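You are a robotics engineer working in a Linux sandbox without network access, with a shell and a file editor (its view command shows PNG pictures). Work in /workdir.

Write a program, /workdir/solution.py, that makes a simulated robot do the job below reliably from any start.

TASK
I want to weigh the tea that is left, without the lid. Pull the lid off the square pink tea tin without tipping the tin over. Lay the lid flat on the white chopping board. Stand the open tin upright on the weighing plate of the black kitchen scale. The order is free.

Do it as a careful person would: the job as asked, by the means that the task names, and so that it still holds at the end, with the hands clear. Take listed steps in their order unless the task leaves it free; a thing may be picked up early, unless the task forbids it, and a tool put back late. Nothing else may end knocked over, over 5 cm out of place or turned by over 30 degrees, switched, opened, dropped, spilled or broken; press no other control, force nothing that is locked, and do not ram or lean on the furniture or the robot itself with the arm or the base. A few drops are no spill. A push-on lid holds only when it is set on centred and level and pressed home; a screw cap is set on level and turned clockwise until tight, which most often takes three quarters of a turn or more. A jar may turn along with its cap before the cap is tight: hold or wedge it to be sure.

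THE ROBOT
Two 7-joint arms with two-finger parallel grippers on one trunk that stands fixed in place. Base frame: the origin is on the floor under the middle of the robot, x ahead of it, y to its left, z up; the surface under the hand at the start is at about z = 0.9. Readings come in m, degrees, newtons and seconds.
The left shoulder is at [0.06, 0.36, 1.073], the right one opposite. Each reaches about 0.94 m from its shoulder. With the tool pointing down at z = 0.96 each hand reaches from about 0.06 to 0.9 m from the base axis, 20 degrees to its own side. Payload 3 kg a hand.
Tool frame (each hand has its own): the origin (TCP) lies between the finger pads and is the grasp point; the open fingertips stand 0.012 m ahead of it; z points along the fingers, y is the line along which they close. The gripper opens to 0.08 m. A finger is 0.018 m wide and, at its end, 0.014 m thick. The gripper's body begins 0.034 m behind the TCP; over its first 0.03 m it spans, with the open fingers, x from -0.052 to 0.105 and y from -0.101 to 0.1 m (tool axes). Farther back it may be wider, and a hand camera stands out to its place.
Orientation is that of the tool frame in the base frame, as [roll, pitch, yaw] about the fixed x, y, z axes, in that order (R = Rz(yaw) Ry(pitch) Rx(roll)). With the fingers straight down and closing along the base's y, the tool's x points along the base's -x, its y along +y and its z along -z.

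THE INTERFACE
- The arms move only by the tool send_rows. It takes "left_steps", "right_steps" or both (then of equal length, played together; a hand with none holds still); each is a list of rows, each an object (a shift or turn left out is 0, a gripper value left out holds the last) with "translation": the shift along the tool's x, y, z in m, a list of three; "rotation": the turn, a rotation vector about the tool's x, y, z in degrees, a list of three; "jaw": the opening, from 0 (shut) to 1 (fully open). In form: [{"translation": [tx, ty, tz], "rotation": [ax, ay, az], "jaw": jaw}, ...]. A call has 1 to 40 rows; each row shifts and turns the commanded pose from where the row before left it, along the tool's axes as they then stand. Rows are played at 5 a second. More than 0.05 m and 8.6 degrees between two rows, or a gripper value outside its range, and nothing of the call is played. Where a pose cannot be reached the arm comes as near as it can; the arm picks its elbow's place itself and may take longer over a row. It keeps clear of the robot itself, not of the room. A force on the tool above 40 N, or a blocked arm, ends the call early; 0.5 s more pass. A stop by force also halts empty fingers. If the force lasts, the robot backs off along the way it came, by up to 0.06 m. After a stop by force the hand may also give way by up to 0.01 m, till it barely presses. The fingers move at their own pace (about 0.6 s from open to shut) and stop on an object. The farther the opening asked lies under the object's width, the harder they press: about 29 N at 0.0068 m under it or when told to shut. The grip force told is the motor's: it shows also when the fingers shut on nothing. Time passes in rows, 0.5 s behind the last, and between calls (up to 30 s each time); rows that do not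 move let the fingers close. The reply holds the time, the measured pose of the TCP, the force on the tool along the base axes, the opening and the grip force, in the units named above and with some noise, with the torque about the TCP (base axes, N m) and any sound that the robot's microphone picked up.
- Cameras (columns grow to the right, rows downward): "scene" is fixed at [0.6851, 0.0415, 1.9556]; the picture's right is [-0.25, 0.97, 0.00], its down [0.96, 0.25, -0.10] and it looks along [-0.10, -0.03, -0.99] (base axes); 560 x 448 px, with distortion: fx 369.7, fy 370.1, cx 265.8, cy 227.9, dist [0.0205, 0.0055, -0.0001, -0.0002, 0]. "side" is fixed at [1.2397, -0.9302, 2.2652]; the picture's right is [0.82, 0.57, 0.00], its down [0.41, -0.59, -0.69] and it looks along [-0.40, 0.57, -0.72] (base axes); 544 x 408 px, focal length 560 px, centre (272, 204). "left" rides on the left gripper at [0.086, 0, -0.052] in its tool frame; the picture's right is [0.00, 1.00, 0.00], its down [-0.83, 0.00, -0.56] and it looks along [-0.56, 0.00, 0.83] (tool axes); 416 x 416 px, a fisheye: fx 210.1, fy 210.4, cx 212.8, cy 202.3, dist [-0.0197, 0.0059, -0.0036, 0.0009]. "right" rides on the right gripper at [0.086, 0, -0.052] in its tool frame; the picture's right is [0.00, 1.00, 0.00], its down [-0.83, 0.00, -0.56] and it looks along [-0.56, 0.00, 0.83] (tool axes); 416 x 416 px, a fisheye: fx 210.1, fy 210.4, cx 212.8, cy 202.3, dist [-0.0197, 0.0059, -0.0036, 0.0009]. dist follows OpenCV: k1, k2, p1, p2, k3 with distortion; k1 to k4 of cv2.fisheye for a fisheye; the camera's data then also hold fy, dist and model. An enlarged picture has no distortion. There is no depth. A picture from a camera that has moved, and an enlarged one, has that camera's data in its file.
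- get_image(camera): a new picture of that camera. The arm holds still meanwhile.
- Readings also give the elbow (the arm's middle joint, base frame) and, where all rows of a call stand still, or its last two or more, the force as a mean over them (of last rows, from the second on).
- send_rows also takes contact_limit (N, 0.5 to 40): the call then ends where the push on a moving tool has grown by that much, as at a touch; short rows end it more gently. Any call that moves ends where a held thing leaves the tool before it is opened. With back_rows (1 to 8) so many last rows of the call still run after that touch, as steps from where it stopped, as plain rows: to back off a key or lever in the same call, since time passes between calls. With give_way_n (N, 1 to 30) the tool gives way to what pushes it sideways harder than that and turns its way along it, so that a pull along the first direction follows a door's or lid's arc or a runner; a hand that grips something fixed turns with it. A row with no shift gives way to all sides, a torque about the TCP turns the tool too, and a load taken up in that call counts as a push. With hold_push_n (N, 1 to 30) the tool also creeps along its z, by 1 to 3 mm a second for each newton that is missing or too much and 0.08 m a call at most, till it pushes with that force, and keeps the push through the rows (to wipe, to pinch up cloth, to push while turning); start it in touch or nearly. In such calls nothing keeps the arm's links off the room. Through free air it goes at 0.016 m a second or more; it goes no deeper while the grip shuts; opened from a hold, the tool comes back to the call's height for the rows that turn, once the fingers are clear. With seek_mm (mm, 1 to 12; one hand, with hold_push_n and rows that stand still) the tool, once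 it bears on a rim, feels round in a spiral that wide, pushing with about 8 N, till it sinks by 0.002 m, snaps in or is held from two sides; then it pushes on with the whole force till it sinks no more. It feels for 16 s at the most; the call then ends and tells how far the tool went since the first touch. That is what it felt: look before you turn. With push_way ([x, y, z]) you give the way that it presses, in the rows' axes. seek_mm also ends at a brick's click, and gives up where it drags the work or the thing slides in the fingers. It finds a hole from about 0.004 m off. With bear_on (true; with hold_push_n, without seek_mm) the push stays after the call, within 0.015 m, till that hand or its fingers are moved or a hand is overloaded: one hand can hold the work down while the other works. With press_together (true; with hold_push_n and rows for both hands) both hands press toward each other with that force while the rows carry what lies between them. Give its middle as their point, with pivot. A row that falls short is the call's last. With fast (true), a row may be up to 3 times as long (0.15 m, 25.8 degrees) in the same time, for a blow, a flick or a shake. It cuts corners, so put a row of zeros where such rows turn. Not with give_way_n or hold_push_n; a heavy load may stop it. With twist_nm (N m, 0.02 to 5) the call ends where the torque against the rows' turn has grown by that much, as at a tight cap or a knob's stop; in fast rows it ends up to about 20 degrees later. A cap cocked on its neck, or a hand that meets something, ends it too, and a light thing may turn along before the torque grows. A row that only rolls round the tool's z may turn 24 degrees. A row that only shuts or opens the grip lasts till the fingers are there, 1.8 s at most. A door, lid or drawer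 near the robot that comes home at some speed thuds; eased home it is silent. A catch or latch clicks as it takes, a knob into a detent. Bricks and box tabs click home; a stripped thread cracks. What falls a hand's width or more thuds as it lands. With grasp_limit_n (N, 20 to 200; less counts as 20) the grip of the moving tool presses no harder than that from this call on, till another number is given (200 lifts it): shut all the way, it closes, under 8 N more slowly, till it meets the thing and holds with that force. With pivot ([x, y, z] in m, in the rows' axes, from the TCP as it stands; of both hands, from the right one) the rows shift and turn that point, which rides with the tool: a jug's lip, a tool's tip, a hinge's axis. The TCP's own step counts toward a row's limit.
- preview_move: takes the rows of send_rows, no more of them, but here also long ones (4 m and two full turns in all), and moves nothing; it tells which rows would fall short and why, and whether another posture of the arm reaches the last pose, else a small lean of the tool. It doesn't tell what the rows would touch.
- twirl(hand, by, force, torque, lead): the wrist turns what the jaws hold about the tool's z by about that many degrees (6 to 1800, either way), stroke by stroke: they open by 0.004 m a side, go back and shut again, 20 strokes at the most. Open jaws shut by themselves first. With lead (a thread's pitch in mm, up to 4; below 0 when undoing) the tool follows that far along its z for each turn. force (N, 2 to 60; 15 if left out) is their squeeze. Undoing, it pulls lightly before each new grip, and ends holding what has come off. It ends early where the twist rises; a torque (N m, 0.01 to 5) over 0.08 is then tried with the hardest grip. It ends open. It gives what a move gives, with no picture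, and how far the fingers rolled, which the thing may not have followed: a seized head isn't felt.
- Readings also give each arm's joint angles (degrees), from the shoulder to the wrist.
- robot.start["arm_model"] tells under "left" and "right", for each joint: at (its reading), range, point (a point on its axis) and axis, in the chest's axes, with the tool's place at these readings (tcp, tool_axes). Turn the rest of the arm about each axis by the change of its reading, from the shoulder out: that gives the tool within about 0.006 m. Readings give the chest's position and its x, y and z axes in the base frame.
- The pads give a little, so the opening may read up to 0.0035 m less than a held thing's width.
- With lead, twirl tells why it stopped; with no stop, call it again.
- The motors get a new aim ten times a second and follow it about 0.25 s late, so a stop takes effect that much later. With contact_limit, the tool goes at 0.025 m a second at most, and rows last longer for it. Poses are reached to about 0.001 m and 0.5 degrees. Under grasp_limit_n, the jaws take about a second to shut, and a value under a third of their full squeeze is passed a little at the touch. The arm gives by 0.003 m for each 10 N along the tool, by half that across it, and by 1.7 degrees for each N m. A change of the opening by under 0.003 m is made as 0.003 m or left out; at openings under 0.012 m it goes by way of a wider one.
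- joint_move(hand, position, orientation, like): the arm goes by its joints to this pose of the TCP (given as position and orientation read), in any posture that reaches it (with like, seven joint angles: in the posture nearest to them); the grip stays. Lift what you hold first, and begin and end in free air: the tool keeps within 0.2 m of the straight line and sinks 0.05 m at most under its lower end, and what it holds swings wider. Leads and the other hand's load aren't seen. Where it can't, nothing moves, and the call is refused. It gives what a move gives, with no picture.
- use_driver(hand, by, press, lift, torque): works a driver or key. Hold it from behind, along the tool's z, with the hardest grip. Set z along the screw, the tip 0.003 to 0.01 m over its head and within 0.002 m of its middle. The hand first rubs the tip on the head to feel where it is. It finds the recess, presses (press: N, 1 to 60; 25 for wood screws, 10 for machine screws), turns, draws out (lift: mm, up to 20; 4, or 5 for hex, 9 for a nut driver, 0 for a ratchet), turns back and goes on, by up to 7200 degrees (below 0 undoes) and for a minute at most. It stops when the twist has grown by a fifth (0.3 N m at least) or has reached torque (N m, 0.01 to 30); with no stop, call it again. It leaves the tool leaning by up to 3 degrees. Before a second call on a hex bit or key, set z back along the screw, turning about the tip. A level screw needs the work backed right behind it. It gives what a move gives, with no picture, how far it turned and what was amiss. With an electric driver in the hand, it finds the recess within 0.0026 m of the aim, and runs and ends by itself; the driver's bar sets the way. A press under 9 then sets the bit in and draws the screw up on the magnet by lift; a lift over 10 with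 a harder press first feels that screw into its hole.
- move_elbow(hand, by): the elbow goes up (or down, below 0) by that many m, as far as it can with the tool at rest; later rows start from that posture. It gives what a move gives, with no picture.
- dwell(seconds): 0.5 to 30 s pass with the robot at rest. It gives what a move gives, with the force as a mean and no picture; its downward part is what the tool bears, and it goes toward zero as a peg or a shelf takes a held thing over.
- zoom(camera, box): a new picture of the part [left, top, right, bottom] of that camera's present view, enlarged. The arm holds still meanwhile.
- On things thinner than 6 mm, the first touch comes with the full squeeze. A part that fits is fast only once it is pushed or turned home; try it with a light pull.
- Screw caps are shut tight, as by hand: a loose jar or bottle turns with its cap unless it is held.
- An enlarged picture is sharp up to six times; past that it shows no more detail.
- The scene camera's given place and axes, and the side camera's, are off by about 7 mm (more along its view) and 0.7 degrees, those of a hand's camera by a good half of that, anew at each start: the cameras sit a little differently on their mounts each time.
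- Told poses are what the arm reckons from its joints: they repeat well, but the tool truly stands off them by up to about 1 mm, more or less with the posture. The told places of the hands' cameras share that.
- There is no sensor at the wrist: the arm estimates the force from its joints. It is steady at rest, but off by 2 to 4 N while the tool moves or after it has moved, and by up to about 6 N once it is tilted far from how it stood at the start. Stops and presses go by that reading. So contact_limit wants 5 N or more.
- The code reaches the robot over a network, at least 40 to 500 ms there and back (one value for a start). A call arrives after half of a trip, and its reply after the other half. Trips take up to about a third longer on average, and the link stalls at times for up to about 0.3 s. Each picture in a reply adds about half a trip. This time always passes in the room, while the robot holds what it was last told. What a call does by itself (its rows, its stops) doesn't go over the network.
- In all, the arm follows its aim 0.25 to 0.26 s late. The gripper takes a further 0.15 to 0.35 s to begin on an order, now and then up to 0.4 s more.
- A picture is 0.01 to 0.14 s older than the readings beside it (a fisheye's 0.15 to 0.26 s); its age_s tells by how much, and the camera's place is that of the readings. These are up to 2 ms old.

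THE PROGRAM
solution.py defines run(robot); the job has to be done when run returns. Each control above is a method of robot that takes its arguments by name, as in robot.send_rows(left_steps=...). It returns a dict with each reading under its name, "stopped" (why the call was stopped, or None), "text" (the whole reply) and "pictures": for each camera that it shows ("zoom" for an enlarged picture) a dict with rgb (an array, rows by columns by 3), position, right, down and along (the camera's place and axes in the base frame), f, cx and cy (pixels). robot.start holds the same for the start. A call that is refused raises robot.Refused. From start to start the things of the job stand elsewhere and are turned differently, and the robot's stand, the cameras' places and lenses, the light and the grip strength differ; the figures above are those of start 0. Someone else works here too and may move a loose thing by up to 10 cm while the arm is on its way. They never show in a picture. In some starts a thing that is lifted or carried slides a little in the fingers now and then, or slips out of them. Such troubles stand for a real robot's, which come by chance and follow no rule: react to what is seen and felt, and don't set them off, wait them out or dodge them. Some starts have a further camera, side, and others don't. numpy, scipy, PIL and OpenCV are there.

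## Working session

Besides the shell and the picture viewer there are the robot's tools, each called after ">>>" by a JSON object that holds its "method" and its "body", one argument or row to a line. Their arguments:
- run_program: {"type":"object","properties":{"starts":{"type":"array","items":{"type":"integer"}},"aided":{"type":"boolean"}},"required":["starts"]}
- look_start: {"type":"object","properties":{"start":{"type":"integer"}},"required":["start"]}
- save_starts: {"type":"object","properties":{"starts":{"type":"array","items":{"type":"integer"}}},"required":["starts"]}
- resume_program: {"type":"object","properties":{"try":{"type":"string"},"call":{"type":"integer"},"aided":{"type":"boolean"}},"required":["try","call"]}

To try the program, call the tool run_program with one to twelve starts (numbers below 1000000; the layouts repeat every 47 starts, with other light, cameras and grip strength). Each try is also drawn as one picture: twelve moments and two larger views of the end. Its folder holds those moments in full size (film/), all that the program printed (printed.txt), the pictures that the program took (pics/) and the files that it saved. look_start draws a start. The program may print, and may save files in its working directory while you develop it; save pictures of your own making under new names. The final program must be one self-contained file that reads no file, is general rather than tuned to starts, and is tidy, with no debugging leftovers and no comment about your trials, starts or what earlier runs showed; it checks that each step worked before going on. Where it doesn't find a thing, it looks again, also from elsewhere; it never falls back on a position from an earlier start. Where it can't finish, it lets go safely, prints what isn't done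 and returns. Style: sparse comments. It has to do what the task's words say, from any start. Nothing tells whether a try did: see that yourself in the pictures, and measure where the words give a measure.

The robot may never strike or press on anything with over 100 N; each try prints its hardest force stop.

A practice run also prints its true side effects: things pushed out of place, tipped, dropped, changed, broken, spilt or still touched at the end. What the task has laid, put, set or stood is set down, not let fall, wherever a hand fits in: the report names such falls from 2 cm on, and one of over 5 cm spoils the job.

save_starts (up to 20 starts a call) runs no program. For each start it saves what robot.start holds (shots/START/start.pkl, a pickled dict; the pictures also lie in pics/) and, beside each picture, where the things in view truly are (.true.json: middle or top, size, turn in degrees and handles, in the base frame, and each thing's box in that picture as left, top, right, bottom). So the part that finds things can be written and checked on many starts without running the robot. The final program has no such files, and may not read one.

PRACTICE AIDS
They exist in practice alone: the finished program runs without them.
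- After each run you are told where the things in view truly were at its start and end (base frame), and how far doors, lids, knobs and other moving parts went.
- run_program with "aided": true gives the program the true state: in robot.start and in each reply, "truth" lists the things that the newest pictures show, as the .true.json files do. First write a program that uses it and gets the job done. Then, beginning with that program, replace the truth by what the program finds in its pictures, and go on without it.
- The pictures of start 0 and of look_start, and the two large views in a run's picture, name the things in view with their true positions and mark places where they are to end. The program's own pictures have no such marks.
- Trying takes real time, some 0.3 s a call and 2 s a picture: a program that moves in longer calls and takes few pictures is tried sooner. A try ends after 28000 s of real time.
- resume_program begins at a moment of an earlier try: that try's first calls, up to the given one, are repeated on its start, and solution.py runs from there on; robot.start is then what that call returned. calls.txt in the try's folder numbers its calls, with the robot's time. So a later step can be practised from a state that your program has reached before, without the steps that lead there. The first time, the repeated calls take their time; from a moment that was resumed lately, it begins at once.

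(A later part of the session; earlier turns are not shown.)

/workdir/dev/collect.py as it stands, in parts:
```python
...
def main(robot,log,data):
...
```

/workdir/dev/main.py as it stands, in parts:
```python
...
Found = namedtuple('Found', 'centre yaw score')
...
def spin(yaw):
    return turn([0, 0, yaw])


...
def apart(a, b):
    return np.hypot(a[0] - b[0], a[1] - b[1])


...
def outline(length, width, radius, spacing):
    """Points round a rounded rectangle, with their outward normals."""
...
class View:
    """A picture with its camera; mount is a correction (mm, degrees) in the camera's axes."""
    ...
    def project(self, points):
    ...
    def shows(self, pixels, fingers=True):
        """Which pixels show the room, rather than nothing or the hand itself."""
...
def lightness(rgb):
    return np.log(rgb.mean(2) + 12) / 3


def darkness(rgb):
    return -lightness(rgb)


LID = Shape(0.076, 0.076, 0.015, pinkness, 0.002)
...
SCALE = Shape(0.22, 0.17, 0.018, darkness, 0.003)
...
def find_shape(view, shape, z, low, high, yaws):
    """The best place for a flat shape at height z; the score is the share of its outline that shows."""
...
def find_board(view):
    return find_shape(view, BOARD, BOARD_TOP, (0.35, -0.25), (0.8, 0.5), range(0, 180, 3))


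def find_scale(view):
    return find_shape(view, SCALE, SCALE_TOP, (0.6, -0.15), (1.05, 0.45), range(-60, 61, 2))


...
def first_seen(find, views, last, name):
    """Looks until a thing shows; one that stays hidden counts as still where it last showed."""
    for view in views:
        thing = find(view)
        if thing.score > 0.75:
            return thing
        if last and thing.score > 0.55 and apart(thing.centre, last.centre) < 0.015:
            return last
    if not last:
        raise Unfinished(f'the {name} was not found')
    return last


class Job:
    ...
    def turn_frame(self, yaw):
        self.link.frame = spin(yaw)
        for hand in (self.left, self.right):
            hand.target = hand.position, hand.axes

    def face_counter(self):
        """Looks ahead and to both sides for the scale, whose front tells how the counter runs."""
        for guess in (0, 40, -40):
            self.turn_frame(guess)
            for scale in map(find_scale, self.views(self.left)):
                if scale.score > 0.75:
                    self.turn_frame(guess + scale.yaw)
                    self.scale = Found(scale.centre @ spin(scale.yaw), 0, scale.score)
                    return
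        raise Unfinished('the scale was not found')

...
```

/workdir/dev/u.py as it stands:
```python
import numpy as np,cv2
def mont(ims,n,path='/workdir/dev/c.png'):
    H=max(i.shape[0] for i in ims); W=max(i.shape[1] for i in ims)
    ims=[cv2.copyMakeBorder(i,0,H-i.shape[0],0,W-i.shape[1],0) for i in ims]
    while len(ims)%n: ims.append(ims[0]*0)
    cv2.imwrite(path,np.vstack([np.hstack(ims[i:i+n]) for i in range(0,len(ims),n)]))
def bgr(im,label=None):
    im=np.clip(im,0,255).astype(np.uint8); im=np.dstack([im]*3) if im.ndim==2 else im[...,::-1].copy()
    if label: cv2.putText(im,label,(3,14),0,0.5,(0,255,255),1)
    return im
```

View /workdir/dev/c.png

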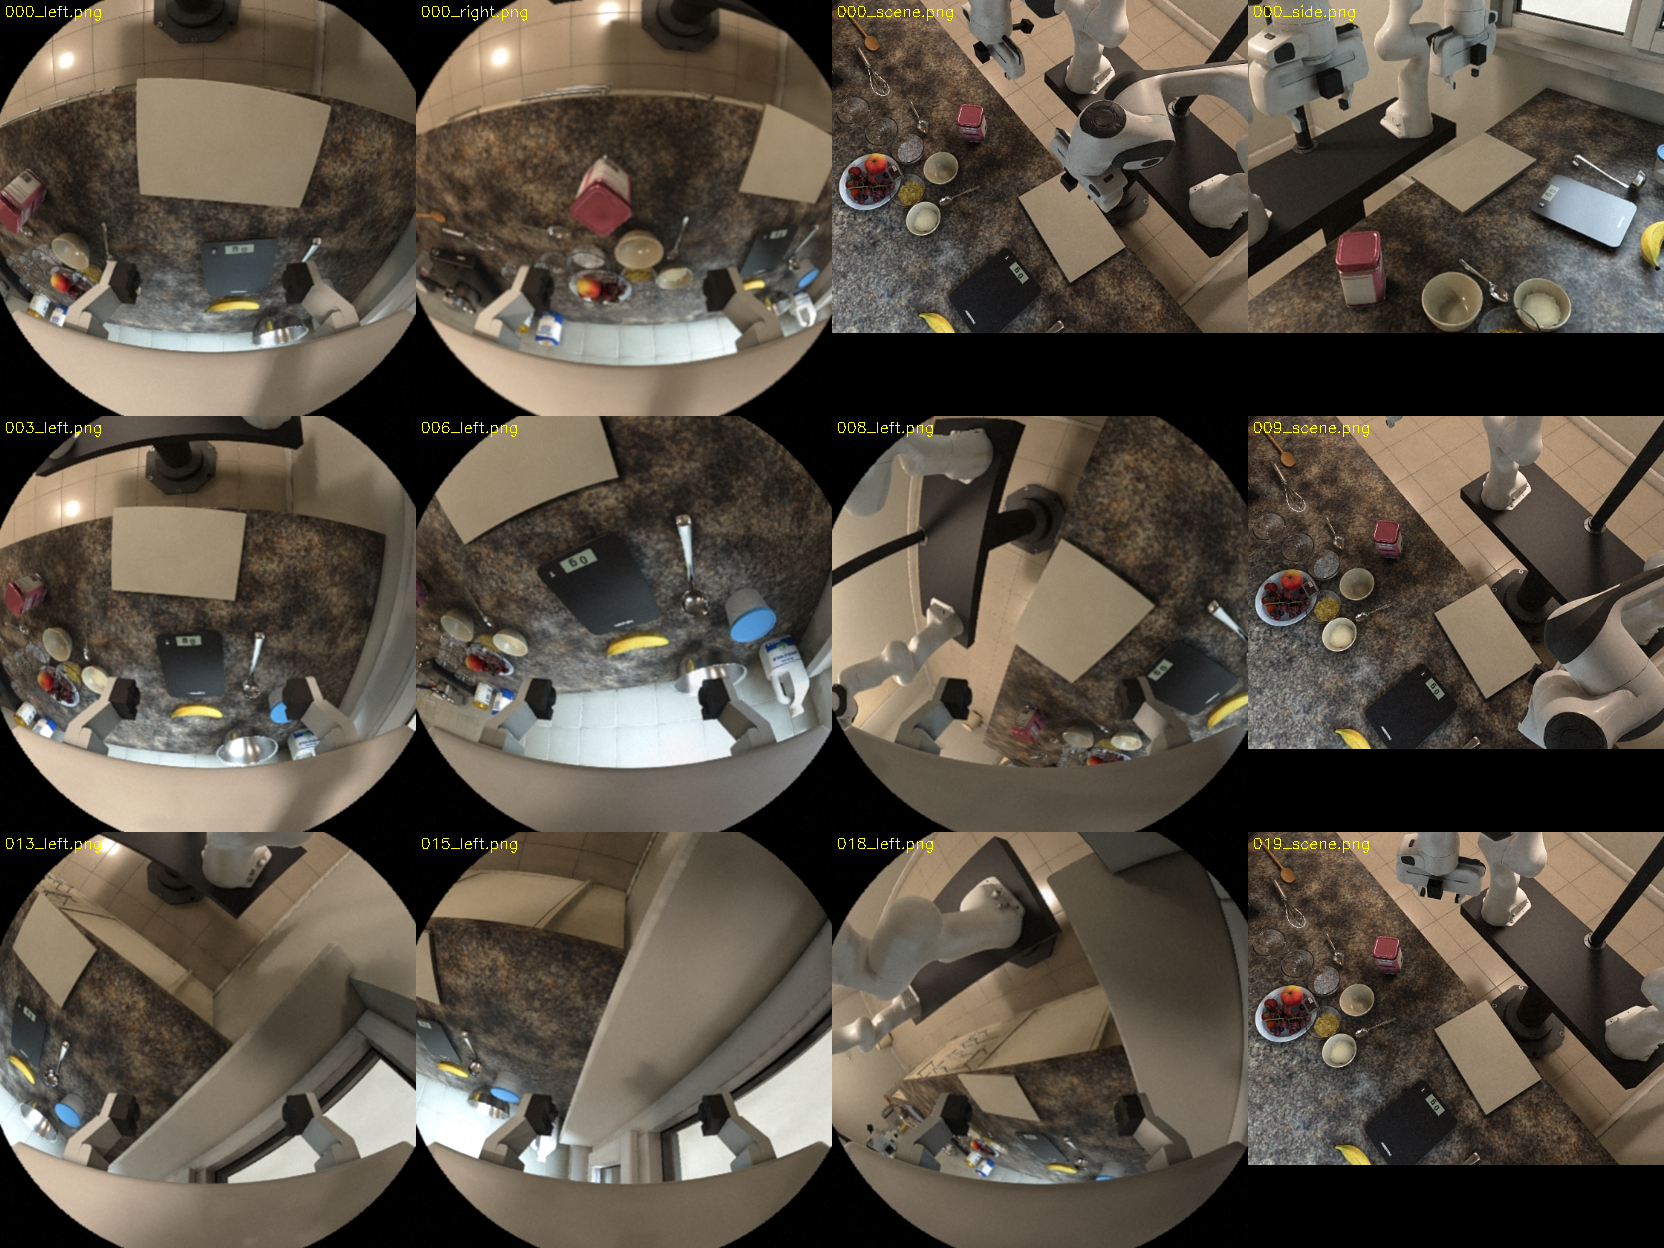

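```bash
cd /workdir; cat dev/pv.py | head -30; cat runs/031_start283/pics/003_left.json; echo; ls shots | wc -l; ls shots | head -80 | tr '\n' ' '; nproc
```

```text
import pickle,sys
from u import *
ims=[]
for a in sys.argv[1:]:
    run,idx=a.split(':'); d=pickle.load(open(f'/workdir/runs/{run}/data.pkl','rb'))
    for i in eval(f'[{idx}]'):
        x=d[i]; im=x['pic']['rgb']
        if im.shape[1]>416: im=cv2.resize(im,(416,333))
        ims.append(bgr(im,f"{run[4:]} #{i} {x['tag'].split('/')[-1]}"))
mont(ims,4)
{"position": [0.5049, 0.2003, 1.3687], "right": [0.0002, 1.0, -0.0004], "down": [0.9255, -0.0, 0.3786], "along": [0.3786, -0.0005, -0.9255], "f": 210.1, "cx": 212.8, "cy": 202.3, "fy": 210.4, "dist": [-0.0197, 0.0059, -0.0036, 0.0009], "model": "fisheye", "age_s": 0.244}
29
0 1 10 11 12 13 14 15 16 17 18 19 2 3 30 32 36 37 38 39 4 40 5 6 7 77 79 8 9 2
```

```bash
cd /workdir; cat > dev/s1.py <<'E'
import sys,glob,json,cv2,numpy as np
sys.path.insert(0,'dev')
import main as M
def load(f):
    d=json.load(open(f[:-4]+'.json'))
    d['rgb']=cv2.imread(f)[...,::-1].copy()
    return d
if __name__=='__main__':
    for f in sorted(glob.glob('runs/031_start283/pics/*.png'))[:8]:
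        p=load(f)
        for k in ('position','right','down','along'): p[k]=np.array(p[k])
        v=M.View(p)
        s=M.find_scale(v); b=M.find_board(v)
        print(f[-14:],s.centre.round(3),s.yaw,round(s.score,2),'| board',b.centre.round(3),b.yaw,round(b.score,2))
E
python3 dev/s1.py
```

```text
s/000_left.png [0.617 0.326 0.918] -6 0.51 | board [0.536 0.113 0.912] 84 0.97
/000_right.png [0.791 0.215 0.918] -8 0.49 | board [0.539 0.119 0.912] 84 0.81
/000_scene.png [0.836 0.155 0.918] 4 0.74 | board [0.536 0.122 0.912] 84 0.7
s/000_side.png [0.803 0.317 0.918] 12 0.49 | board [0.539 0.116 0.912] 84 0.9
s/003_left.png [0.827 0.143 0.918] 4 0.71 | board [0.533 0.113 0.912] 84 0.97
s/006_left.png [0.827 0.152 0.918] 4 0.74 | board [0.536 0.113 0.912] 84 0.45
s/008_left.png [0.617 0.344 0.918] -4 0.5 | board [0.524 0.116 0.912] 81 0.74
/009_scene.png [0.836 0.158 0.918] 6 0.74 | board [0.536 0.122 0.912] 84 0.91
```

```bash
cd /workdir; cat > dev/s2.py <<'E'
import sys,glob,json,cv2,pickle,os,numpy as np
sys.path.insert(0,'dev')
import main as M
from s1 import load
data={}
for d in sorted(glob.glob('runs/0*_start*')):
    n=int(d.split('/')[1][:3]); st=int(d.split('start')[1])
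    if n<13 or st%47==30: continue
    fs=sorted(glob.glob(d+'/pics/*.png'))
    sel=[]
    for f in fs:
        j=json.load(open(f[:-4]+'.json'))
        if f.endswith('scene.png') or (f.endswith('left.png') and j['position'][2]>1.2 and not f.endswith('000_left.png')):
            sel.append(f)
    if len(sel)>=4: data[st]=sel
print(len(data),sum(map(len,data.values())))
pickle.dump(data,open('dev/scaleset.pkl','wb'))
for st in list(data)[-3:]: print(st,[f.split('/')[-1] for f in data[st]])
E
python3 dev/s2.py
```

```text
69 745
291 ['000_scene.png', '003_left.png', '006_left.png', '011_left.png', '015_left.png', '057_left.png', '098_scene.png', '127_left.png', '129_left.png', '145_left.png', '147_left.png']
292 ['000_scene.png', '003_left.png', '006_left.png', '010_left.png', '015_left.png', '059_left.png', '098_scene.png', '127_left.png', '129_left.png', '145_left.png', '147_left.png']
293 ['000_scene.png', '003_left.png', '006_left.png', '011_left.png', '015_left.png', '059_left.png', '099_scene.png', '140_left.png', '142_left.png', '147_left.png', '148_scene.png', '151_left.png', '167_scene.png', '190_left.png', '192_left.png', '220_left.png', '222_left.png']
```

```bash
cd /workdir; cat > dev/s3.py <<'E'
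import sys,glob,json,cv2,pickle,os,numpy as np
from multiprocessing import Pool
sys.path.insert(0,'dev')
import main as M
from s1 import load
def view(f):
    p=load(f)
    for k in ('position','right','down','along'): p[k]=np.array(p[k])
    return M.View(p)
def one(a):
    st,fs=a
    left=[f for f in fs if 'left' in f][:4]; sc=[f for f in fs if 'scene' in f][:2]
    out=[]
    for f in left+sc:
        s=M.find_scale(view(f)); out.append((f,s.centre,s.yaw,s.score))
    return st,out
if __name__=='__main__':
    data=pickle.load(open('dev/scaleset.pkl','rb'))
    res=dict(Pool(2).map(one,list(data.items())))
    pickle.dump(res,open('dev/scaleres.pkl','wb'))
    G=np.array([(x,y) for x in (.79,.84,.89) for y in (.1,.15,.2,.25)])
    false=[]
    for st,out in sorted(res.items()):
        b=max(out,key=lambda o:o[3]); t=G[np.linalg.norm(G-b[1][:2],axis=1).argmin()]
        row=[]
        for f,c,y,s in out:
            ok=np.linalg.norm(c[:2]-t)<0.03 and abs(y-4)<7
            row.append(f"{'L' if 'left' in f else 'S'}{s:.2f}{' ' if ok else '*'}")
            if not ok: false.append(s)
        if b[3]<0.86: print(st,t,' '.join(row))
    print('false',np.sort(false)[-15:].round(2),len(false))
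E
time python3 dev/s3.py
```

```text
26 [0.79 0.25] L0.71  L0.85  L0.86  L0.85  S0.78  S0.76 
269 [0.84 0.2 ] L0.83  L0.37  L0.74  L0.76  S0.55  S0.81 
282 [0.89 0.2 ] L0.80  L0.57* L0.70  L0.70  S0.83  S0.83 
283 [0.84 0.15] L0.71  L0.50* L0.64  L0.62* S0.74  S0.74 
false [0.52 0.52 0.53 0.54 0.54 0.54 0.57 0.57 0.58 0.58 0.59 0.62 0.69 0.75
 0.76] 58
real	0m23.182s
user	0m43.650s
sys	0m0.747s
```

```bash
cd /workdir; cat > dev/s4.py <<'E'
import sys,pickle,numpy as np,cv2
sys.path.insert(0,'dev')
import main as M
from s3 import view
res=pickle.load(open('dev/scaleres.pkl','rb'))
G=np.array([(x,y) for x in (.79,.84,.89) for y in (.1,.15,.2,.25)])
ims=[]
for st,out in sorted(res.items()):
    b=max(out,key=lambda o:o[3]); t=G[np.linalg.norm(G-b[1][:2],axis=1).argmin()]
    for f,c,y,s in out:
        ok=np.linalg.norm(c[:2]-t)<0.03 and abs(y-4)<7
        if not ok and s>0.565:
            print(st,f,t,c.round(3),y,round(s,2))
            v=view(f); im=cv2.imread(f)
            rim,_=M.outline(*M.SCALE[:3],0.01)
            for u in v.project(c+rim@M.spin(-y)): cv2.circle(im,(int(u[0]),int(u[1])),1,(0,255,0),-1)
            im=cv2.resize(im,(400,400)); cv2.putText(im,f"{st} {s:.2f}",(4,16),0,0.6,(0,255,255),2); ims.append(im)
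while len(ims)%5: ims.append(np.zeros_like(ims[0]))
cv2.imwrite('dev/c.png',np.vstack([np.hstack(ims[i:i+5]) for i in range(0,len(ims),5)]))
E
python3 dev/s4.py
```

```text
27 runs/022_start27/pics/000_scene.png [0.84 0.15] [0.83  0.116 0.918] 4 0.76
27 runs/022_start27/pics/139_scene.png [0.84 0.15] [0.83  0.116 0.918] 2 0.69
47 runs/017_start47/pics/002_left.png [0.89 0.2 ] [ 0.602 -0.085  0.918] 6 0.58
47 runs/017_start47/pics/015_left.png [0.89 0.2 ] [ 0.602 -0.088  0.918] 6 0.57
282 runs/031_start282/pics/006_left.png [0.89 0.2 ] [ 0.635 -0.085  0.918] 8 0.57
283 runs/031_start283/pics/018_left.png [0.84 0.15] [0.809 0.161 0.918] 4 0.62
286 runs/031_start286/pics/014_left.png [0.84 0.15] [0.782 0.143 0.918] 2 0.58
289 runs/031_start289/pics/000_scene.png [0.84 0.2 ] [0.893 0.26  0.918] -24 0.59
293 runs/031_start293/pics/000_scene.png [0.89 0.15] [0.923 0.137 0.918] 6 0.75
```

View /workdir/dev/c.png

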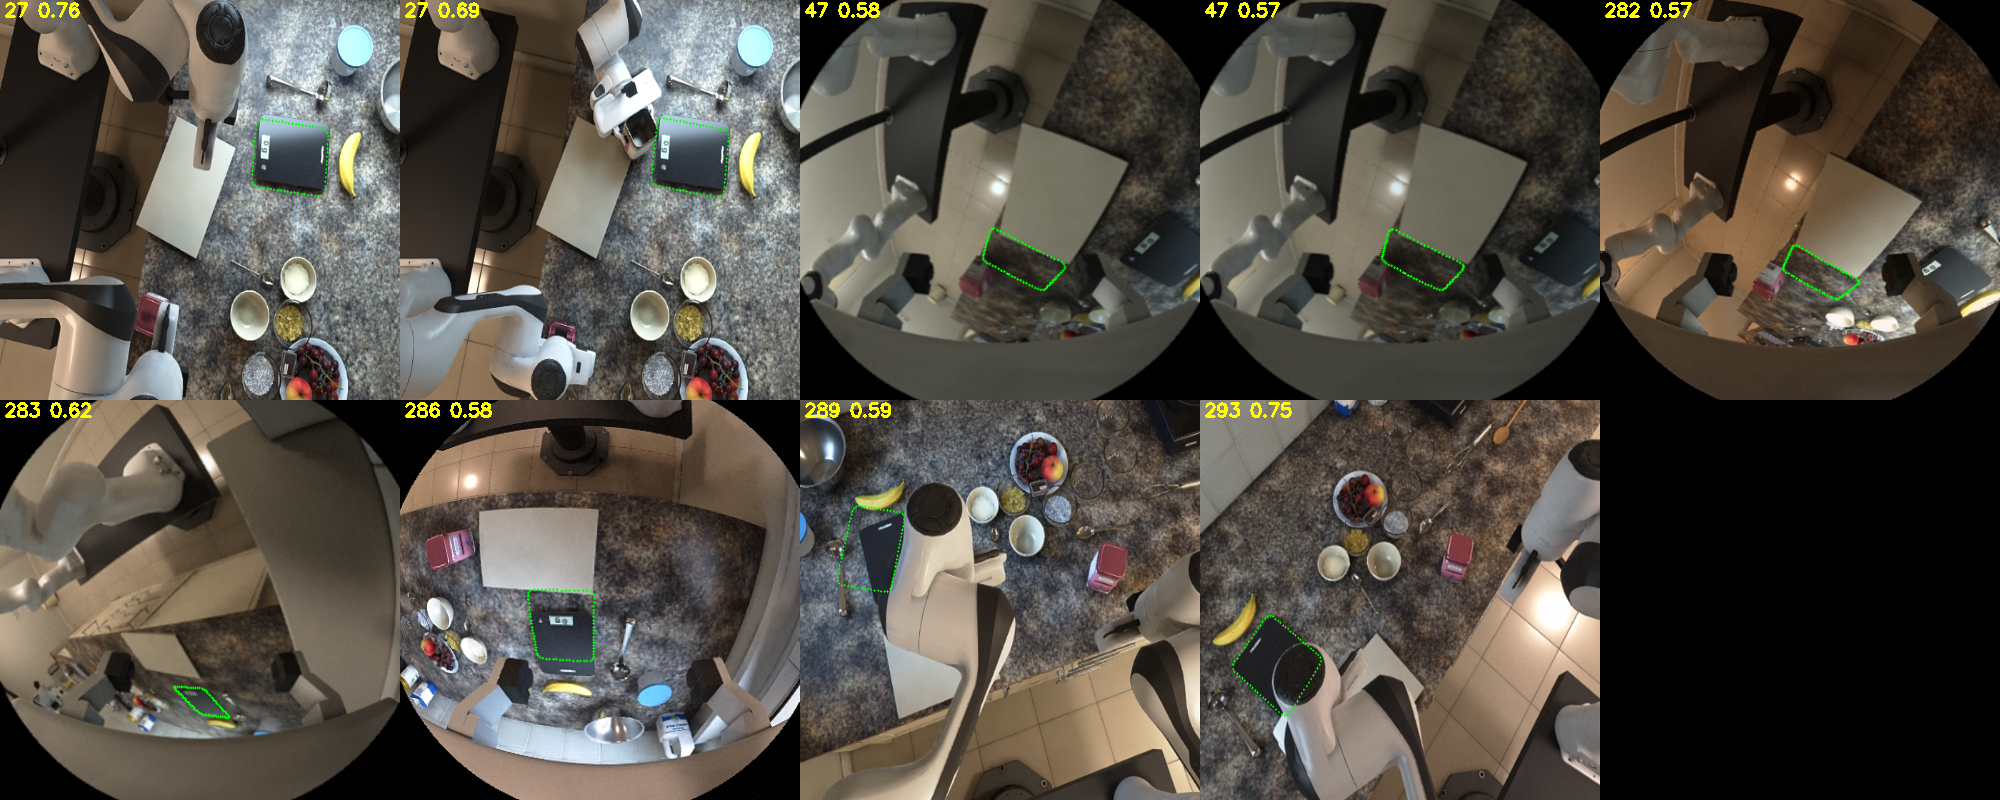

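```bash
cd /workdir; cat > dev/s5.py <<'E'
import sys,pickle,numpy as np,cv2,glob,json
from multiprocessing import Pool
sys.path.insert(0,'dev')
import main as M
from s3 import view
res=pickle.load(open('dev/scaleres.pkl','rb'))
data=pickle.load(open('dev/scaleset.pkl','rb'))
G=np.array([(x,y) for x in (.79,.84,.89) for y in (.1,.15,.2,.25)])
def closed(k,ch=None):
    K=cv2.getStructuringElement(cv2.MORPH_ELLIPSE,(k,k))
    def f(rgb):
        l=M.lightness(rgb) if ch is None else np.log(rgb@np.float32(ch)+12)/3
        return -cv2.morphologyEx(l,cv2.MORPH_CLOSE,K) if k>1 else -l
    return f
V={'base':M.darkness,'c5':closed(5),'c9':closed(9),'c13':closed(13),'r1':closed(1,[.8,.2,0]),'r9':closed(9,[.8,.2,0])}
def one(st):
    out=res[st]; b=max((o for o in out if 'left' in o[0]),key=lambda o:o[3]); t=G[np.linalg.norm(G-b[1][:2],axis=1).argmin()]
    fs=[f for f in data[st] if 'left' in f]
    sel=[]
    for f in fs:
        j=json.load(open(f[:-4]+'.json'))
        if j['position'][2]>1.35 and j['along'][0]>0.3: sel.append(f)
    sel=sel[:1]+sel[-1:]
    other=[f for f in fs if f not in sel][:2]+[f for f in data[st] if 'scene' in f][:2]
    rows=[]
    for i,f in enumerate(sel+other):
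        v=view(f); r={}
        for k,fn in V.items():
            s=M.find_shape(v,M.SCALE._replace(shade=fn),M.SCALE_TOP,(0.6,-0.15),(1.05,0.45),range(-60,61,2))
            r[k]=(s.score,*(s.centre[:2]-t),s.yaw-4)
        rows.append((st,f,('first','last')[i] if i<len(sel) else ('scene' if 'scene' in f else 'other'),r))
    return rows
if __name__=='__main__':
    rows=sum(Pool(2).map(one,list(res)),[])
    pickle.dump(rows,open('dev/s5.pkl','wb'))
    for k in V:
        print(k)
        for kind in ('first','last','other','scene'):
            a=np.array([r[3][k] for r in rows if r[2]==kind]); ok=(np.hypot(a[:,1],a[:,2])<(0.045 if kind=='scene' else 0.03))&(abs(a[:,3])<7)
            print(f'  {kind:6s} n={len(a)} ok={ok.sum()} true lowest',np.sort(a[ok,0])[:5].round(2),'med',np.median(a[ok,0]).round(2),'false highest',np.sort(a[~ok,0])[-4:].round(2),'mean off',a[ok,1:].mean(0).round(4))
E
time python3 dev/s5.py
python3 - <<'E'
import sys,numpy as np
sys.path.insert(0,'/workdir/dev')
import main as M
from s3 import view
import glob
for f in sorted(glob.glob('/workdir/runs/031_start293/pics/*.png')):
    n=int(f.split('/')[-1][:3])
    if 139<=n<=151 or n in(3,11,15,59,99,167,190,192,220,222):
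        v=view(f); s=M.find_scale(v); print(f.split('/')[-1],v.place.round(2),s.centre.round(3),s.yaw,round(s.score,2))
E
```

```text
base
  first  n=69 ok=69 true lowest [0.71 0.73 0.77 0.8  0.8 ] med 0.92 false highest [] mean off [-0.0067 -0.0059  0.6377]
  last   n=69 ok=62 true lowest [0.54 0.56 0.58 0.59 0.61] med 0.77 false highest [0.65 0.65 0.69 0.71] mean off [-0.0074 -0.004   0.0323]
  other  n=138 ok=95 true lowest [0.37 0.38 0.42 0.43 0.44] med 0.84 false highest [0.51 0.52 0.57 0.58] mean off [-0.0073 -0.0036  0.5684]
  scene  n=138 ok=130 true lowest [0.54 0.55 0.56 0.57 0.59] med 0.88 false highest [0.53 0.54 0.54 0.59] mean off [-0.0016 -0.0081  0.3846]
c5
  first  n=69 ok=69 true lowest [0.72 0.75 0.78 0.8  0.8 ] med 0.88 false highest [] mean off [-0.0061 -0.0058  0.7246]
  last   n=69 ok=63 true lowest [0.54 0.57 0.57 0.58 0.6 ] med 0.77 false highest [0.67 0.69 0.69 0.71] mean off [-0.0079 -0.0037 -0.4127]
  other  n=138 ok=86 true lowest [0.37 0.4  0.41 0.43 0.43] med 0.84 false highest [0.56 0.64 0.65 0.7 ] mean off [-0.0081 -0.0036  0.1628]
  scene  n=138 ok=128 true lowest [0.56 0.56 0.57 0.64 0.66] med 0.9 false highest [0.55 0.56 0.56 0.62] mean off [-0.0021 -0.0082  0.1719]
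c9
  first  n=69 ok=68 true lowest [0.74 0.75 0.75 0.75 0.77] med 0.84 false highest [0.8] mean off [-0.0096 -0.006  -0.0294]
  last   n=69 ok=56 true lowest [0.54 0.56 0.58 0.58 0.6 ] med 0.73 false highest [0.73 0.73 0.75 0.76] mean off [-0.011  -0.0046 -0.7857]
  other  n=138 ok=92 true lowest [0.37 0.4  0.41 0.41 0.41] med 0.8 false highest [0.59 0.65 0.69 0.71] mean off [-0.012  -0.0036 -0.2826]
  scene  n=138 ok=127 true lowest [0.52 0.55 0.57 0.59 0.59] med 0.83 false highest [0.56 0.56 0.61 0.66] mean off [-0.0033 -0.0083 -0.0945]
c13
  first  n=69 ok=64 true lowest [0.7  0.7  0.73 0.74 0.74] med 0.8 false highest [0.73 0.74 0.79 0.84] mean off [-0.0123 -0.0069  0.    ]
  last   n=69 ok=29 true lowest [0.47 0.52 0.54 0.56 0.56] med 0.65 false highest [0.72 0.73 0.76 0.78] mean off [-0.0084 -0.0051 -0.2759]
  other  n=138 ok=86 true lowest [0.41 0.41 0.41 0.41 0.41] med 0.76 false highest [0.69 0.71 0.78 0.83] mean off [-0.0139 -0.0041 -0.5116]
  scene  n=138 ok=122 true lowest [0.5  0.51 0.55 0.56 0.57] med 0.76 false highest [0.66 0.68 0.71 0.73] mean off [-0.0046 -0.0082 -0.2131]
r1
  first  n=69 ok=69 true lowest [0.8  0.81 0.82 0.84 0.84] med 0.93 false highest [] mean off [-0.0064 -0.0055  0.6377]
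  last   n=69 ok=64 true lowest [0.55 0.56 0.58 0.59 0.61] med 0.77 false highest [0.64 0.66 0.7  0.71] mean off [-0.0066 -0.0037  0.3125]
  other  n=138 ok=94 true lowest [0.37 0.44 0.44 0.44 0.45] med 0.87 false highest [0.52 0.53 0.58 0.58] mean off [-0.007  -0.0032  0.5532]
  scene  n=138 ok=130 true lowest [0.55 0.59 0.6  0.6  0.62] med 0.89 false highest [0.52 0.52 0.54 0.59] mean off [-0.0017 -0.0076  0.3231]
r9
  first  n=69 ok=69 true lowest [0.78 0.79 0.79 0.79 0.8 ] med 0.86 false highest [] mean off [-0.0094 -0.0055  0.    ]
  last   n=69 ok=57 true lowest [0.52 0.54 0.54 0.59 0.59] med 0.73 false highest [0.73 0.73 0.75 0.75] mean off [-0.0108 -0.0045 -0.9474]
  other  n=138 ok=88 true lowest [0.41 0.41 0.42 0.42 0.42] med 0.83 false highest [0.62 0.65 0.7  0.71] mean off [-0.0107 -0.0035 -0.3864]
  scene  n=138 ok=127 true lowest [0.54 0.55 0.57 0.59 0.6 ] med 0.85 false highest [0.58 0.62 0.62 0.68] mean off [-0.0029 -0.0075 -0.0315]
003_left.png [0.51 0.2  1.37] [0.884 0.146 0.918] 6 0.91
011_left.png [0.48 0.25 1.37] [0.884 0.146 0.918] 4 0.62
015_left.png [0.48 0.25 1.37] [0.887 0.146 0.918] 4 0.65
059_left.png [0.48 0.25 1.37] [0.887 0.146 0.918] 6 0.63
099_scene.png [0.49 0.13 1.88] [0.914 0.137 0.918] 6 0.79
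140_left.png [0.48 0.25 1.37] [0.887 0.146 0.918] 6 0.55
142_left.png [0.48 0.25 1.37] [0.884 0.149 0.918] 4 0.54
144_left.png [0.58 0.35 1.2 ] [0.839 0.152 0.918] -2 0.67
147_left.png [0.5  0.44 1.25] [ 0.602 -0.151  0.918] 20 0.4
148_scene.png [0.49 0.13 1.88] [0.917 0.137 0.918] 6 0.83
151_left.png [0.5  0.51 1.3 ] [0.893 0.152 0.918] 6 0.67
167_scene.png [0.49 0.13 1.88] [0.917 0.131 0.918] 6 0.6
190_left.png [0.48 0.25 1.37] [0.884 0.146 0.918] 6 0.58
192_left.png [0.48 0.25 1.37] [0.881 0.146 0.918] 6 0.55
220_left.png [0.48 0.25 1.37] [0.884 0.146 0.918] 6 0.57
222_left.png [0.48 0.25 1.37] [0.884 0.146 0.918] 6 0.56
real	2m45.772s
user	5m13.673s
sys	0m4.310s
```

```bash
cd /workdir; python3 - <<'E'
import sys,numpy as np,cv2
sys.path.insert(0,'/workdir/dev')
import main as M
from s3 import view
ims=[]
for n in ('003_left','011_left','142_left','144_left','151_left','222_left'):
    f=f'/workdir/runs/031_start293/pics/{n}.png'; v=view(f); s=M.find_scale(v); im=cv2.imread(f)
    rim,_=M.outline(*M.SCALE[:3],0.012)
    px=v.project(s.centre+rim@M.spin(-s.yaw)); ok=v.shows(px)
    im=cv2.resize(im,(600,600))
    for u,o in zip(px*600/416,ok): cv2.circle(im,(int(u[0]),int(u[1])),1,(0,255,0) if o else (0,0,255),-1)
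    cv2.putText(im,f"{n} {s.score:.2f}",(4,16),0,0.6,(0,255,255),2); ims.append(im)
cv2.imwrite('/workdir/dev/c.png',np.vstack([np.hstack(ims[:3]),np.hstack(ims[3:])]))
E
```

```text
(no output)
```

View /workdir/dev/c.png

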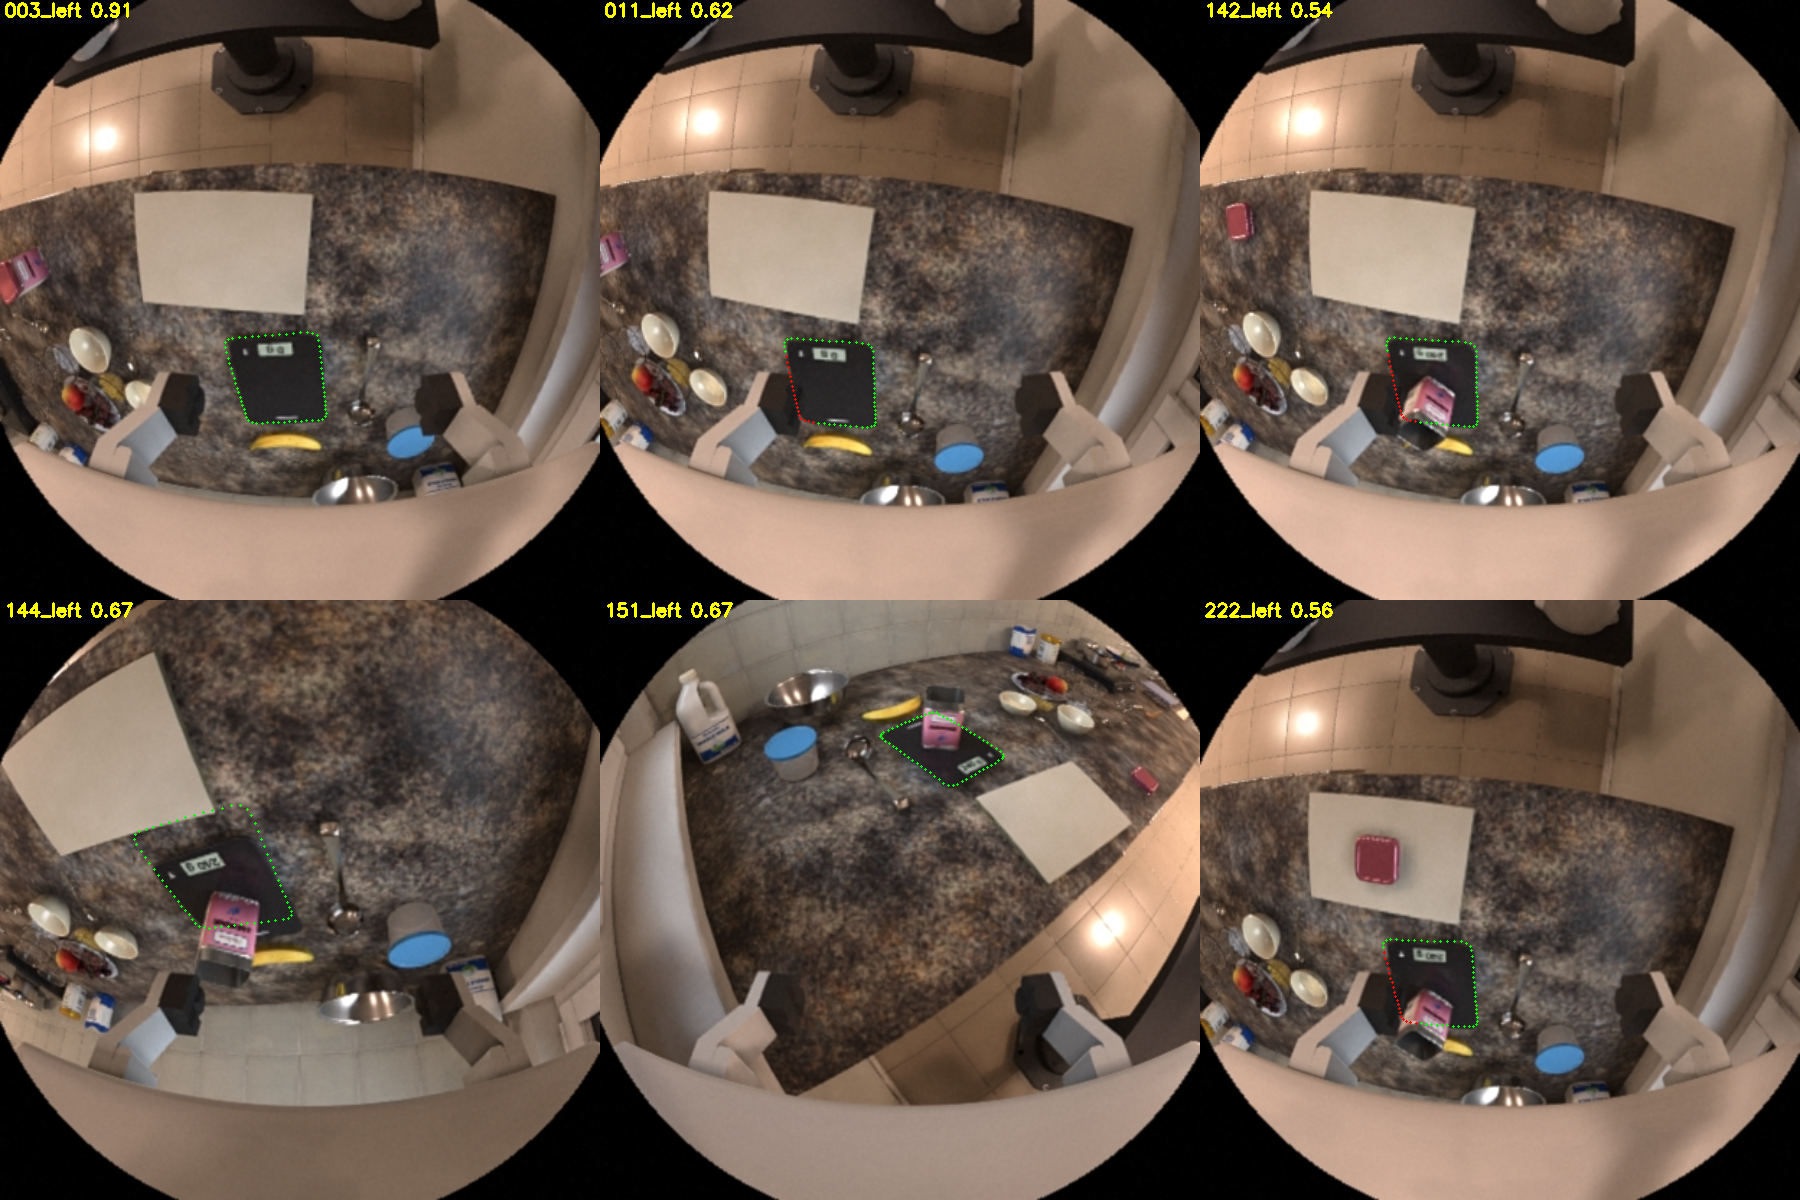

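```bash
cd /workdir; cp dev/main.py dev/main_031.py; python3 - <<'E'
p='dev/main.py'
s=open(p).read()
def rep(a,b):
    global s
    assert s.count(a)==1,a
    s=s.replace(a,b)
rep('''def darkness(rgb):
    return -lightness(rgb)
''','''def darkness(rgb):
    """In red light, in which the brownish counter differs most from black."""
    return -lightness(rgb[..., :1])
''')
rep('''    """Looks until a thing shows; one that stays hidden counts as still where it last showed."""
    for view in views:
        thing = find(view)
        if thing.score > 0.75:
            return thing
        if last and thing.score > 0.55 and apart(thing.centre, last.centre) < 0.015:
            return last
''','''    """Looks until a thing shows; one that has shown before counts as moved only where that is clear."""
    for view in views:
        thing = find(view)
        slack = 0.012 if view.fisheye else 0.05  # the fixed camera isn't calibrated
        if last and thing.score > 0.5 and apart(thing.centre, last.centre) < slack:
            return last
        if thing.score > (0.75 if last else 0.66):
            return thing
''')
rep('''                if scale.score > 0.75:
                    self.turn_frame(guess + scale.yaw)
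                    self.scale = Found(scale.centre @ spin(scale.yaw), 0, scale.score)
                    return
''','''                if scale.score > 0.66:
                    self.turn_frame(guess + scale.yaw)
                    (x, _, z), axes = self.left.lookouts[0]
                    self.left.lookouts[0] = (x, scale.centre @ spin(scale.yaw)[:, 1], z), axes  # in line with it
                    return
''')
open(p,'w').write(s)
E
cat > dev/s6.py <<'E'
import sys,pickle,numpy as np,glob,json
from multiprocessing import Pool
sys.path.insert(0,'dev')
import main as M
from s3 import view
res=pickle.load(open('dev/scaleres.pkl','rb'))
data=pickle.load(open('dev/scaleset.pkl','rb'))
G=np.array([(x,y) for x in (.79,.84,.89) for y in (.1,.15,.2,.25)])
def one(st):
    out=res[st]; b=max((o for o in out if 'left' in o[0]),key=lambda o:o[3]); t=G[np.linalg.norm(G-b[1][:2],axis=1).argmin()]
    d=data[st][0].rsplit('/',1)[0]
    fs=[f for f in sorted(glob.glob(d+'/*_left.png')) if 0<int(f.split('/')[-1][:3])<20]+[f for f in data[st] if 'scene' in f][:1]
    rows=[]
    for i,f in enumerate(fs):
        v=view(f); s=M.find_scale(v); b=M.find_board(v)
        rows.append([st,i,'scene' in f,s.score,np.linalg.norm(s.centre[:2]-t),abs(s.yaw-4),b.score,*b.centre[:2]])
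    rows=np.array(rows,float); best=rows[np.argmax(rows[:,6]*(1-rows[:,2])),7:9]
    return np.column_stack([rows[:,:7],np.linalg.norm(rows[:,7:9]-best,axis=1)])
if __name__=='__main__':
    a=np.vstack(Pool(2).map(one,list(res)))
    tol=np.where(a[:,2]>0,0.045,0.03)
    ok=(a[:,4]<tol)&(a[:,5]<7)
    print('scale: views',len(a),'false highest',np.sort(a[~ok,3])[-6:].round(2),'best per start, lowest',np.sort([a[(a[:,0]==s)&ok&(a[:,2]==0),3].max() for s in res])[:6].round(2))
    print(a[~ok&(a[:,3]>0.6)].round(3))
    ok=a[:,7]<tol
    print('board: false highest',np.sort(a[~ok,6])[-6:].round(2),'best per start, lowest',np.sort([a[(a[:,0]==s)&(a[:,2]==0),6].max() for s in res])[:6].round(2))
    for d in sorted(glob.glob('runs/0*_start*')):
        if int(d.split('start')[1])%47==30:
            fs=[f for f in sorted(glob.glob(d+'/pics/*.png')) if ('left' in f or 'scene' in f) and int(f.split('/')[-1][:3])<10]
            print(d,[round(float(M.find_scale(view(f)).score),2) for f in fs])
E
time python3 dev/s6.py
```

```text
scale: views 382 false highest [0.53 0.56 0.57 0.58 0.58 0.71] best per start, lowest [0.81 0.84 0.84 0.86 0.87 0.88]
[[2.83e+02 5.00e+00 0.00e+00 7.06e-01 3.30e-02 0.00e+00 7.77e-01 9.00e-03]]
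board: false highest [0.59 0.59 0.59 0.6  0.63 0.64] best per start, lowest [0.79 0.91 0.91 0.91 0.92 0.92]
runs/022_start30 [0.41, 0.51, 0.41, 0.58, 0.48]
runs/025_start30 [0.41, 0.51, 0.51, 0.58, 0.39]
runs/026_start124 [0.41, 0.54, 0.53, 0.57, 0.4]
runs/026_start30 [0.41, 0.51, 0.49, 0.57, 0.41]
runs/026_start77 [0.6, 0.54, 0.57, 0.57, 0.44]
runs/027_start124 []
runs/028_start171 [0.46, 0.53, 0.52, 0.6, 0.39]
runs/030_start218 [0.44, 0.44, 0.57, 0.59, 0.45]
real	1m6.305s
user	2m2.103s
sys	0m2.553s
```

```bash
cd /workdir; cat > dev/s7.py <<'E'
import sys,pickle,numpy as np,glob,json
sys.path.insert(0,'dev')
import main as M, main_031 as O
from s3 import view
res=pickle.load(open('dev/scaleres.pkl','rb'))
data=pickle.load(open('dev/scaleset.pkl','rb'))
G=np.array([(x,y) for x in (.79,.84,.89) for y in (.1,.15,.2,.25)])
for st in res:
    out=res[st]; b=max((o for o in out if 'left' in o[0]),key=lambda o:o[3]); t=G[np.linalg.norm(G-b[1][:2],axis=1).argmin()]
    d=data[st][0].rsplit('/',1)[0]
    for f in sorted(glob.glob(d+'/*_right.png')):
        j=json.load(open(f[:-4]+'.json'))
        if int(f.split('/')[-1][:3])>50 and j['position'][2]>1.32 and j['position'][0]>0.56:
            v=view(f); s=M.find_scale(v); o=O.find_scale(v)
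            print(st,f[-13:],'new',round(s.score,2),(s.centre[:2]-t).round(3),s.yaw,'old',round(o.score,2),(o.centre[:2]-t).round(3))
E
python3 dev/s7.py
```

```text
104 211_right.png new 0.66 [-0.043 -0.022] 2 old 0.69 [-0.043 -0.022]
104 213_right.png new 0.59 [-0.049 -0.022] 2 old 0.63 [-0.046 -0.025]
95 185_right.png new 0.6 [-0.094 -0.076] -4 old 0.61 [-0.094 -0.076]
95 187_right.png new 0.64 [ 0.044 -0.007] 58 old 0.61 [ 0.044 -0.007]
99 205_right.png new 0.69 [ 0.004 -0.023] 6 old 0.69 [ 0.004 -0.023]
99 207_right.png new 0.68 [ 0.004 -0.023] 6 old 0.68 [ 0.004 -0.023]
20 104_right.png new 0.51 [ 0.047 -0.   ] 12 old 0.52 [ 0.11  -0.078]
20 106_right.png new 0.52 [-0.181  0.042] 58 old 0.52 [ 0.122 -0.081]
24 099_right.png new 0.62 [-0.004 -0.012] 4 old 0.6 [-0.004 -0.012]
24 101_right.png new 0.6 [-0.004 -0.012] 4 old 0.58 [-0.004 -0.012]
25 098_right.png new 0.63 [-0.01  -0.027] 6 old 0.61 [-0.01  -0.027]
25 100_right.png new 0.63 [-0.01 -0.03] 6 old 0.61 [-0.01 -0.03]
27 147_right.png new 0.63 [-0.007 -0.022] 6 old 0.6 [-0.007 -0.022]
27 149_right.png new 0.66 [-0.007 -0.025] 6 old 0.61 [-0.007 -0.025]
31 095_right.png new 0.62 [-0.007 -0.028] 6 old 0.6 [-0.007 -0.028]
31 097_right.png new 0.56 [-0.007 -0.034] 6 old 0.55 [-0.007 -0.034]
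41 109_right.png new 0.65 [-0.001 -0.027] 6 old 0.63 [-0.001 -0.027]
41 111_right.png new 0.65 [-0.001 -0.033] 4 old 0.63 [-0.001 -0.033]
44 115_right.png new 0.55 [ 0.046 -0.013] 6 old 0.56 [-0.185  0.059]
44 117_right.png new 0.54 [ 0.049 -0.013] 8 old 0.54 [-0.182  0.071]
46 167_right.png new 0.59 [ 0.052 -0.004] 56 old 0.58 [ 0.004 -0.019]
46 169_right.png new 0.58 [ 0.007 -0.022] 6 old 0.59 [ 0.007 -0.022]
46 215_right.png new 0.73 [ 0.004 -0.013] 6 old 0.74 [ 0.004 -0.016]
293 107_right.png new 0.66 [-0.009 -0.022] 6 old 0.63 [-0.009 -0.022]
293 109_right.png new 0.64 [-0.012 -0.022] 6 old 0.62 [-0.012 -0.022]
293 170_right.png new 0.53 [-0.282  0.122] 0 old 0.53 [-0.282  0.119]
293 172_right.png new 0.58 [ 0.054 -0.001] 48 old 0.56 [ 0.054 -0.001]
```

```bash
cd /workdir; python3 - <<'E'
import sys,numpy as np,cv2,glob
sys.path.insert(0,'/workdir/dev')
import main as M
from s3 import view
ims=[]
for r,n in (('029_start41','109_right'),('029_start41','111_right'),('029_start44','115_right'),('029_start46','167_right'),('029_start46','215_right'),('031_start293','107_right')):
    f=f'/workdir/runs/{r}/pics/{n}.png'; v=view(f); s=M.find_scale(v); im=cv2.imread(f)
    rim,_=M.outline(*M.SCALE[:3],0.012)
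    px=v.project(s.centre+rim@M.spin(-s.yaw)); ok=v.shows(px)
    im=cv2.resize(im,(520,520))
    for u,o in zip(px*520/416,ok): cv2.circle(im,(int(u[0]),int(u[1])),1,(0,255,0) if o else (0,0,255),-1)
    cv2.putText(im,f"{r} {n} {s.score:.2f}",(4,16),0,0.6,(0,255,255),2); ims.append(im)
cv2.imwrite('/workdir/dev/c.png',np.vstack([np.hstack(ims[:3]),np.hstack(ims[3:])]))
E
```

```text
(no output)
```

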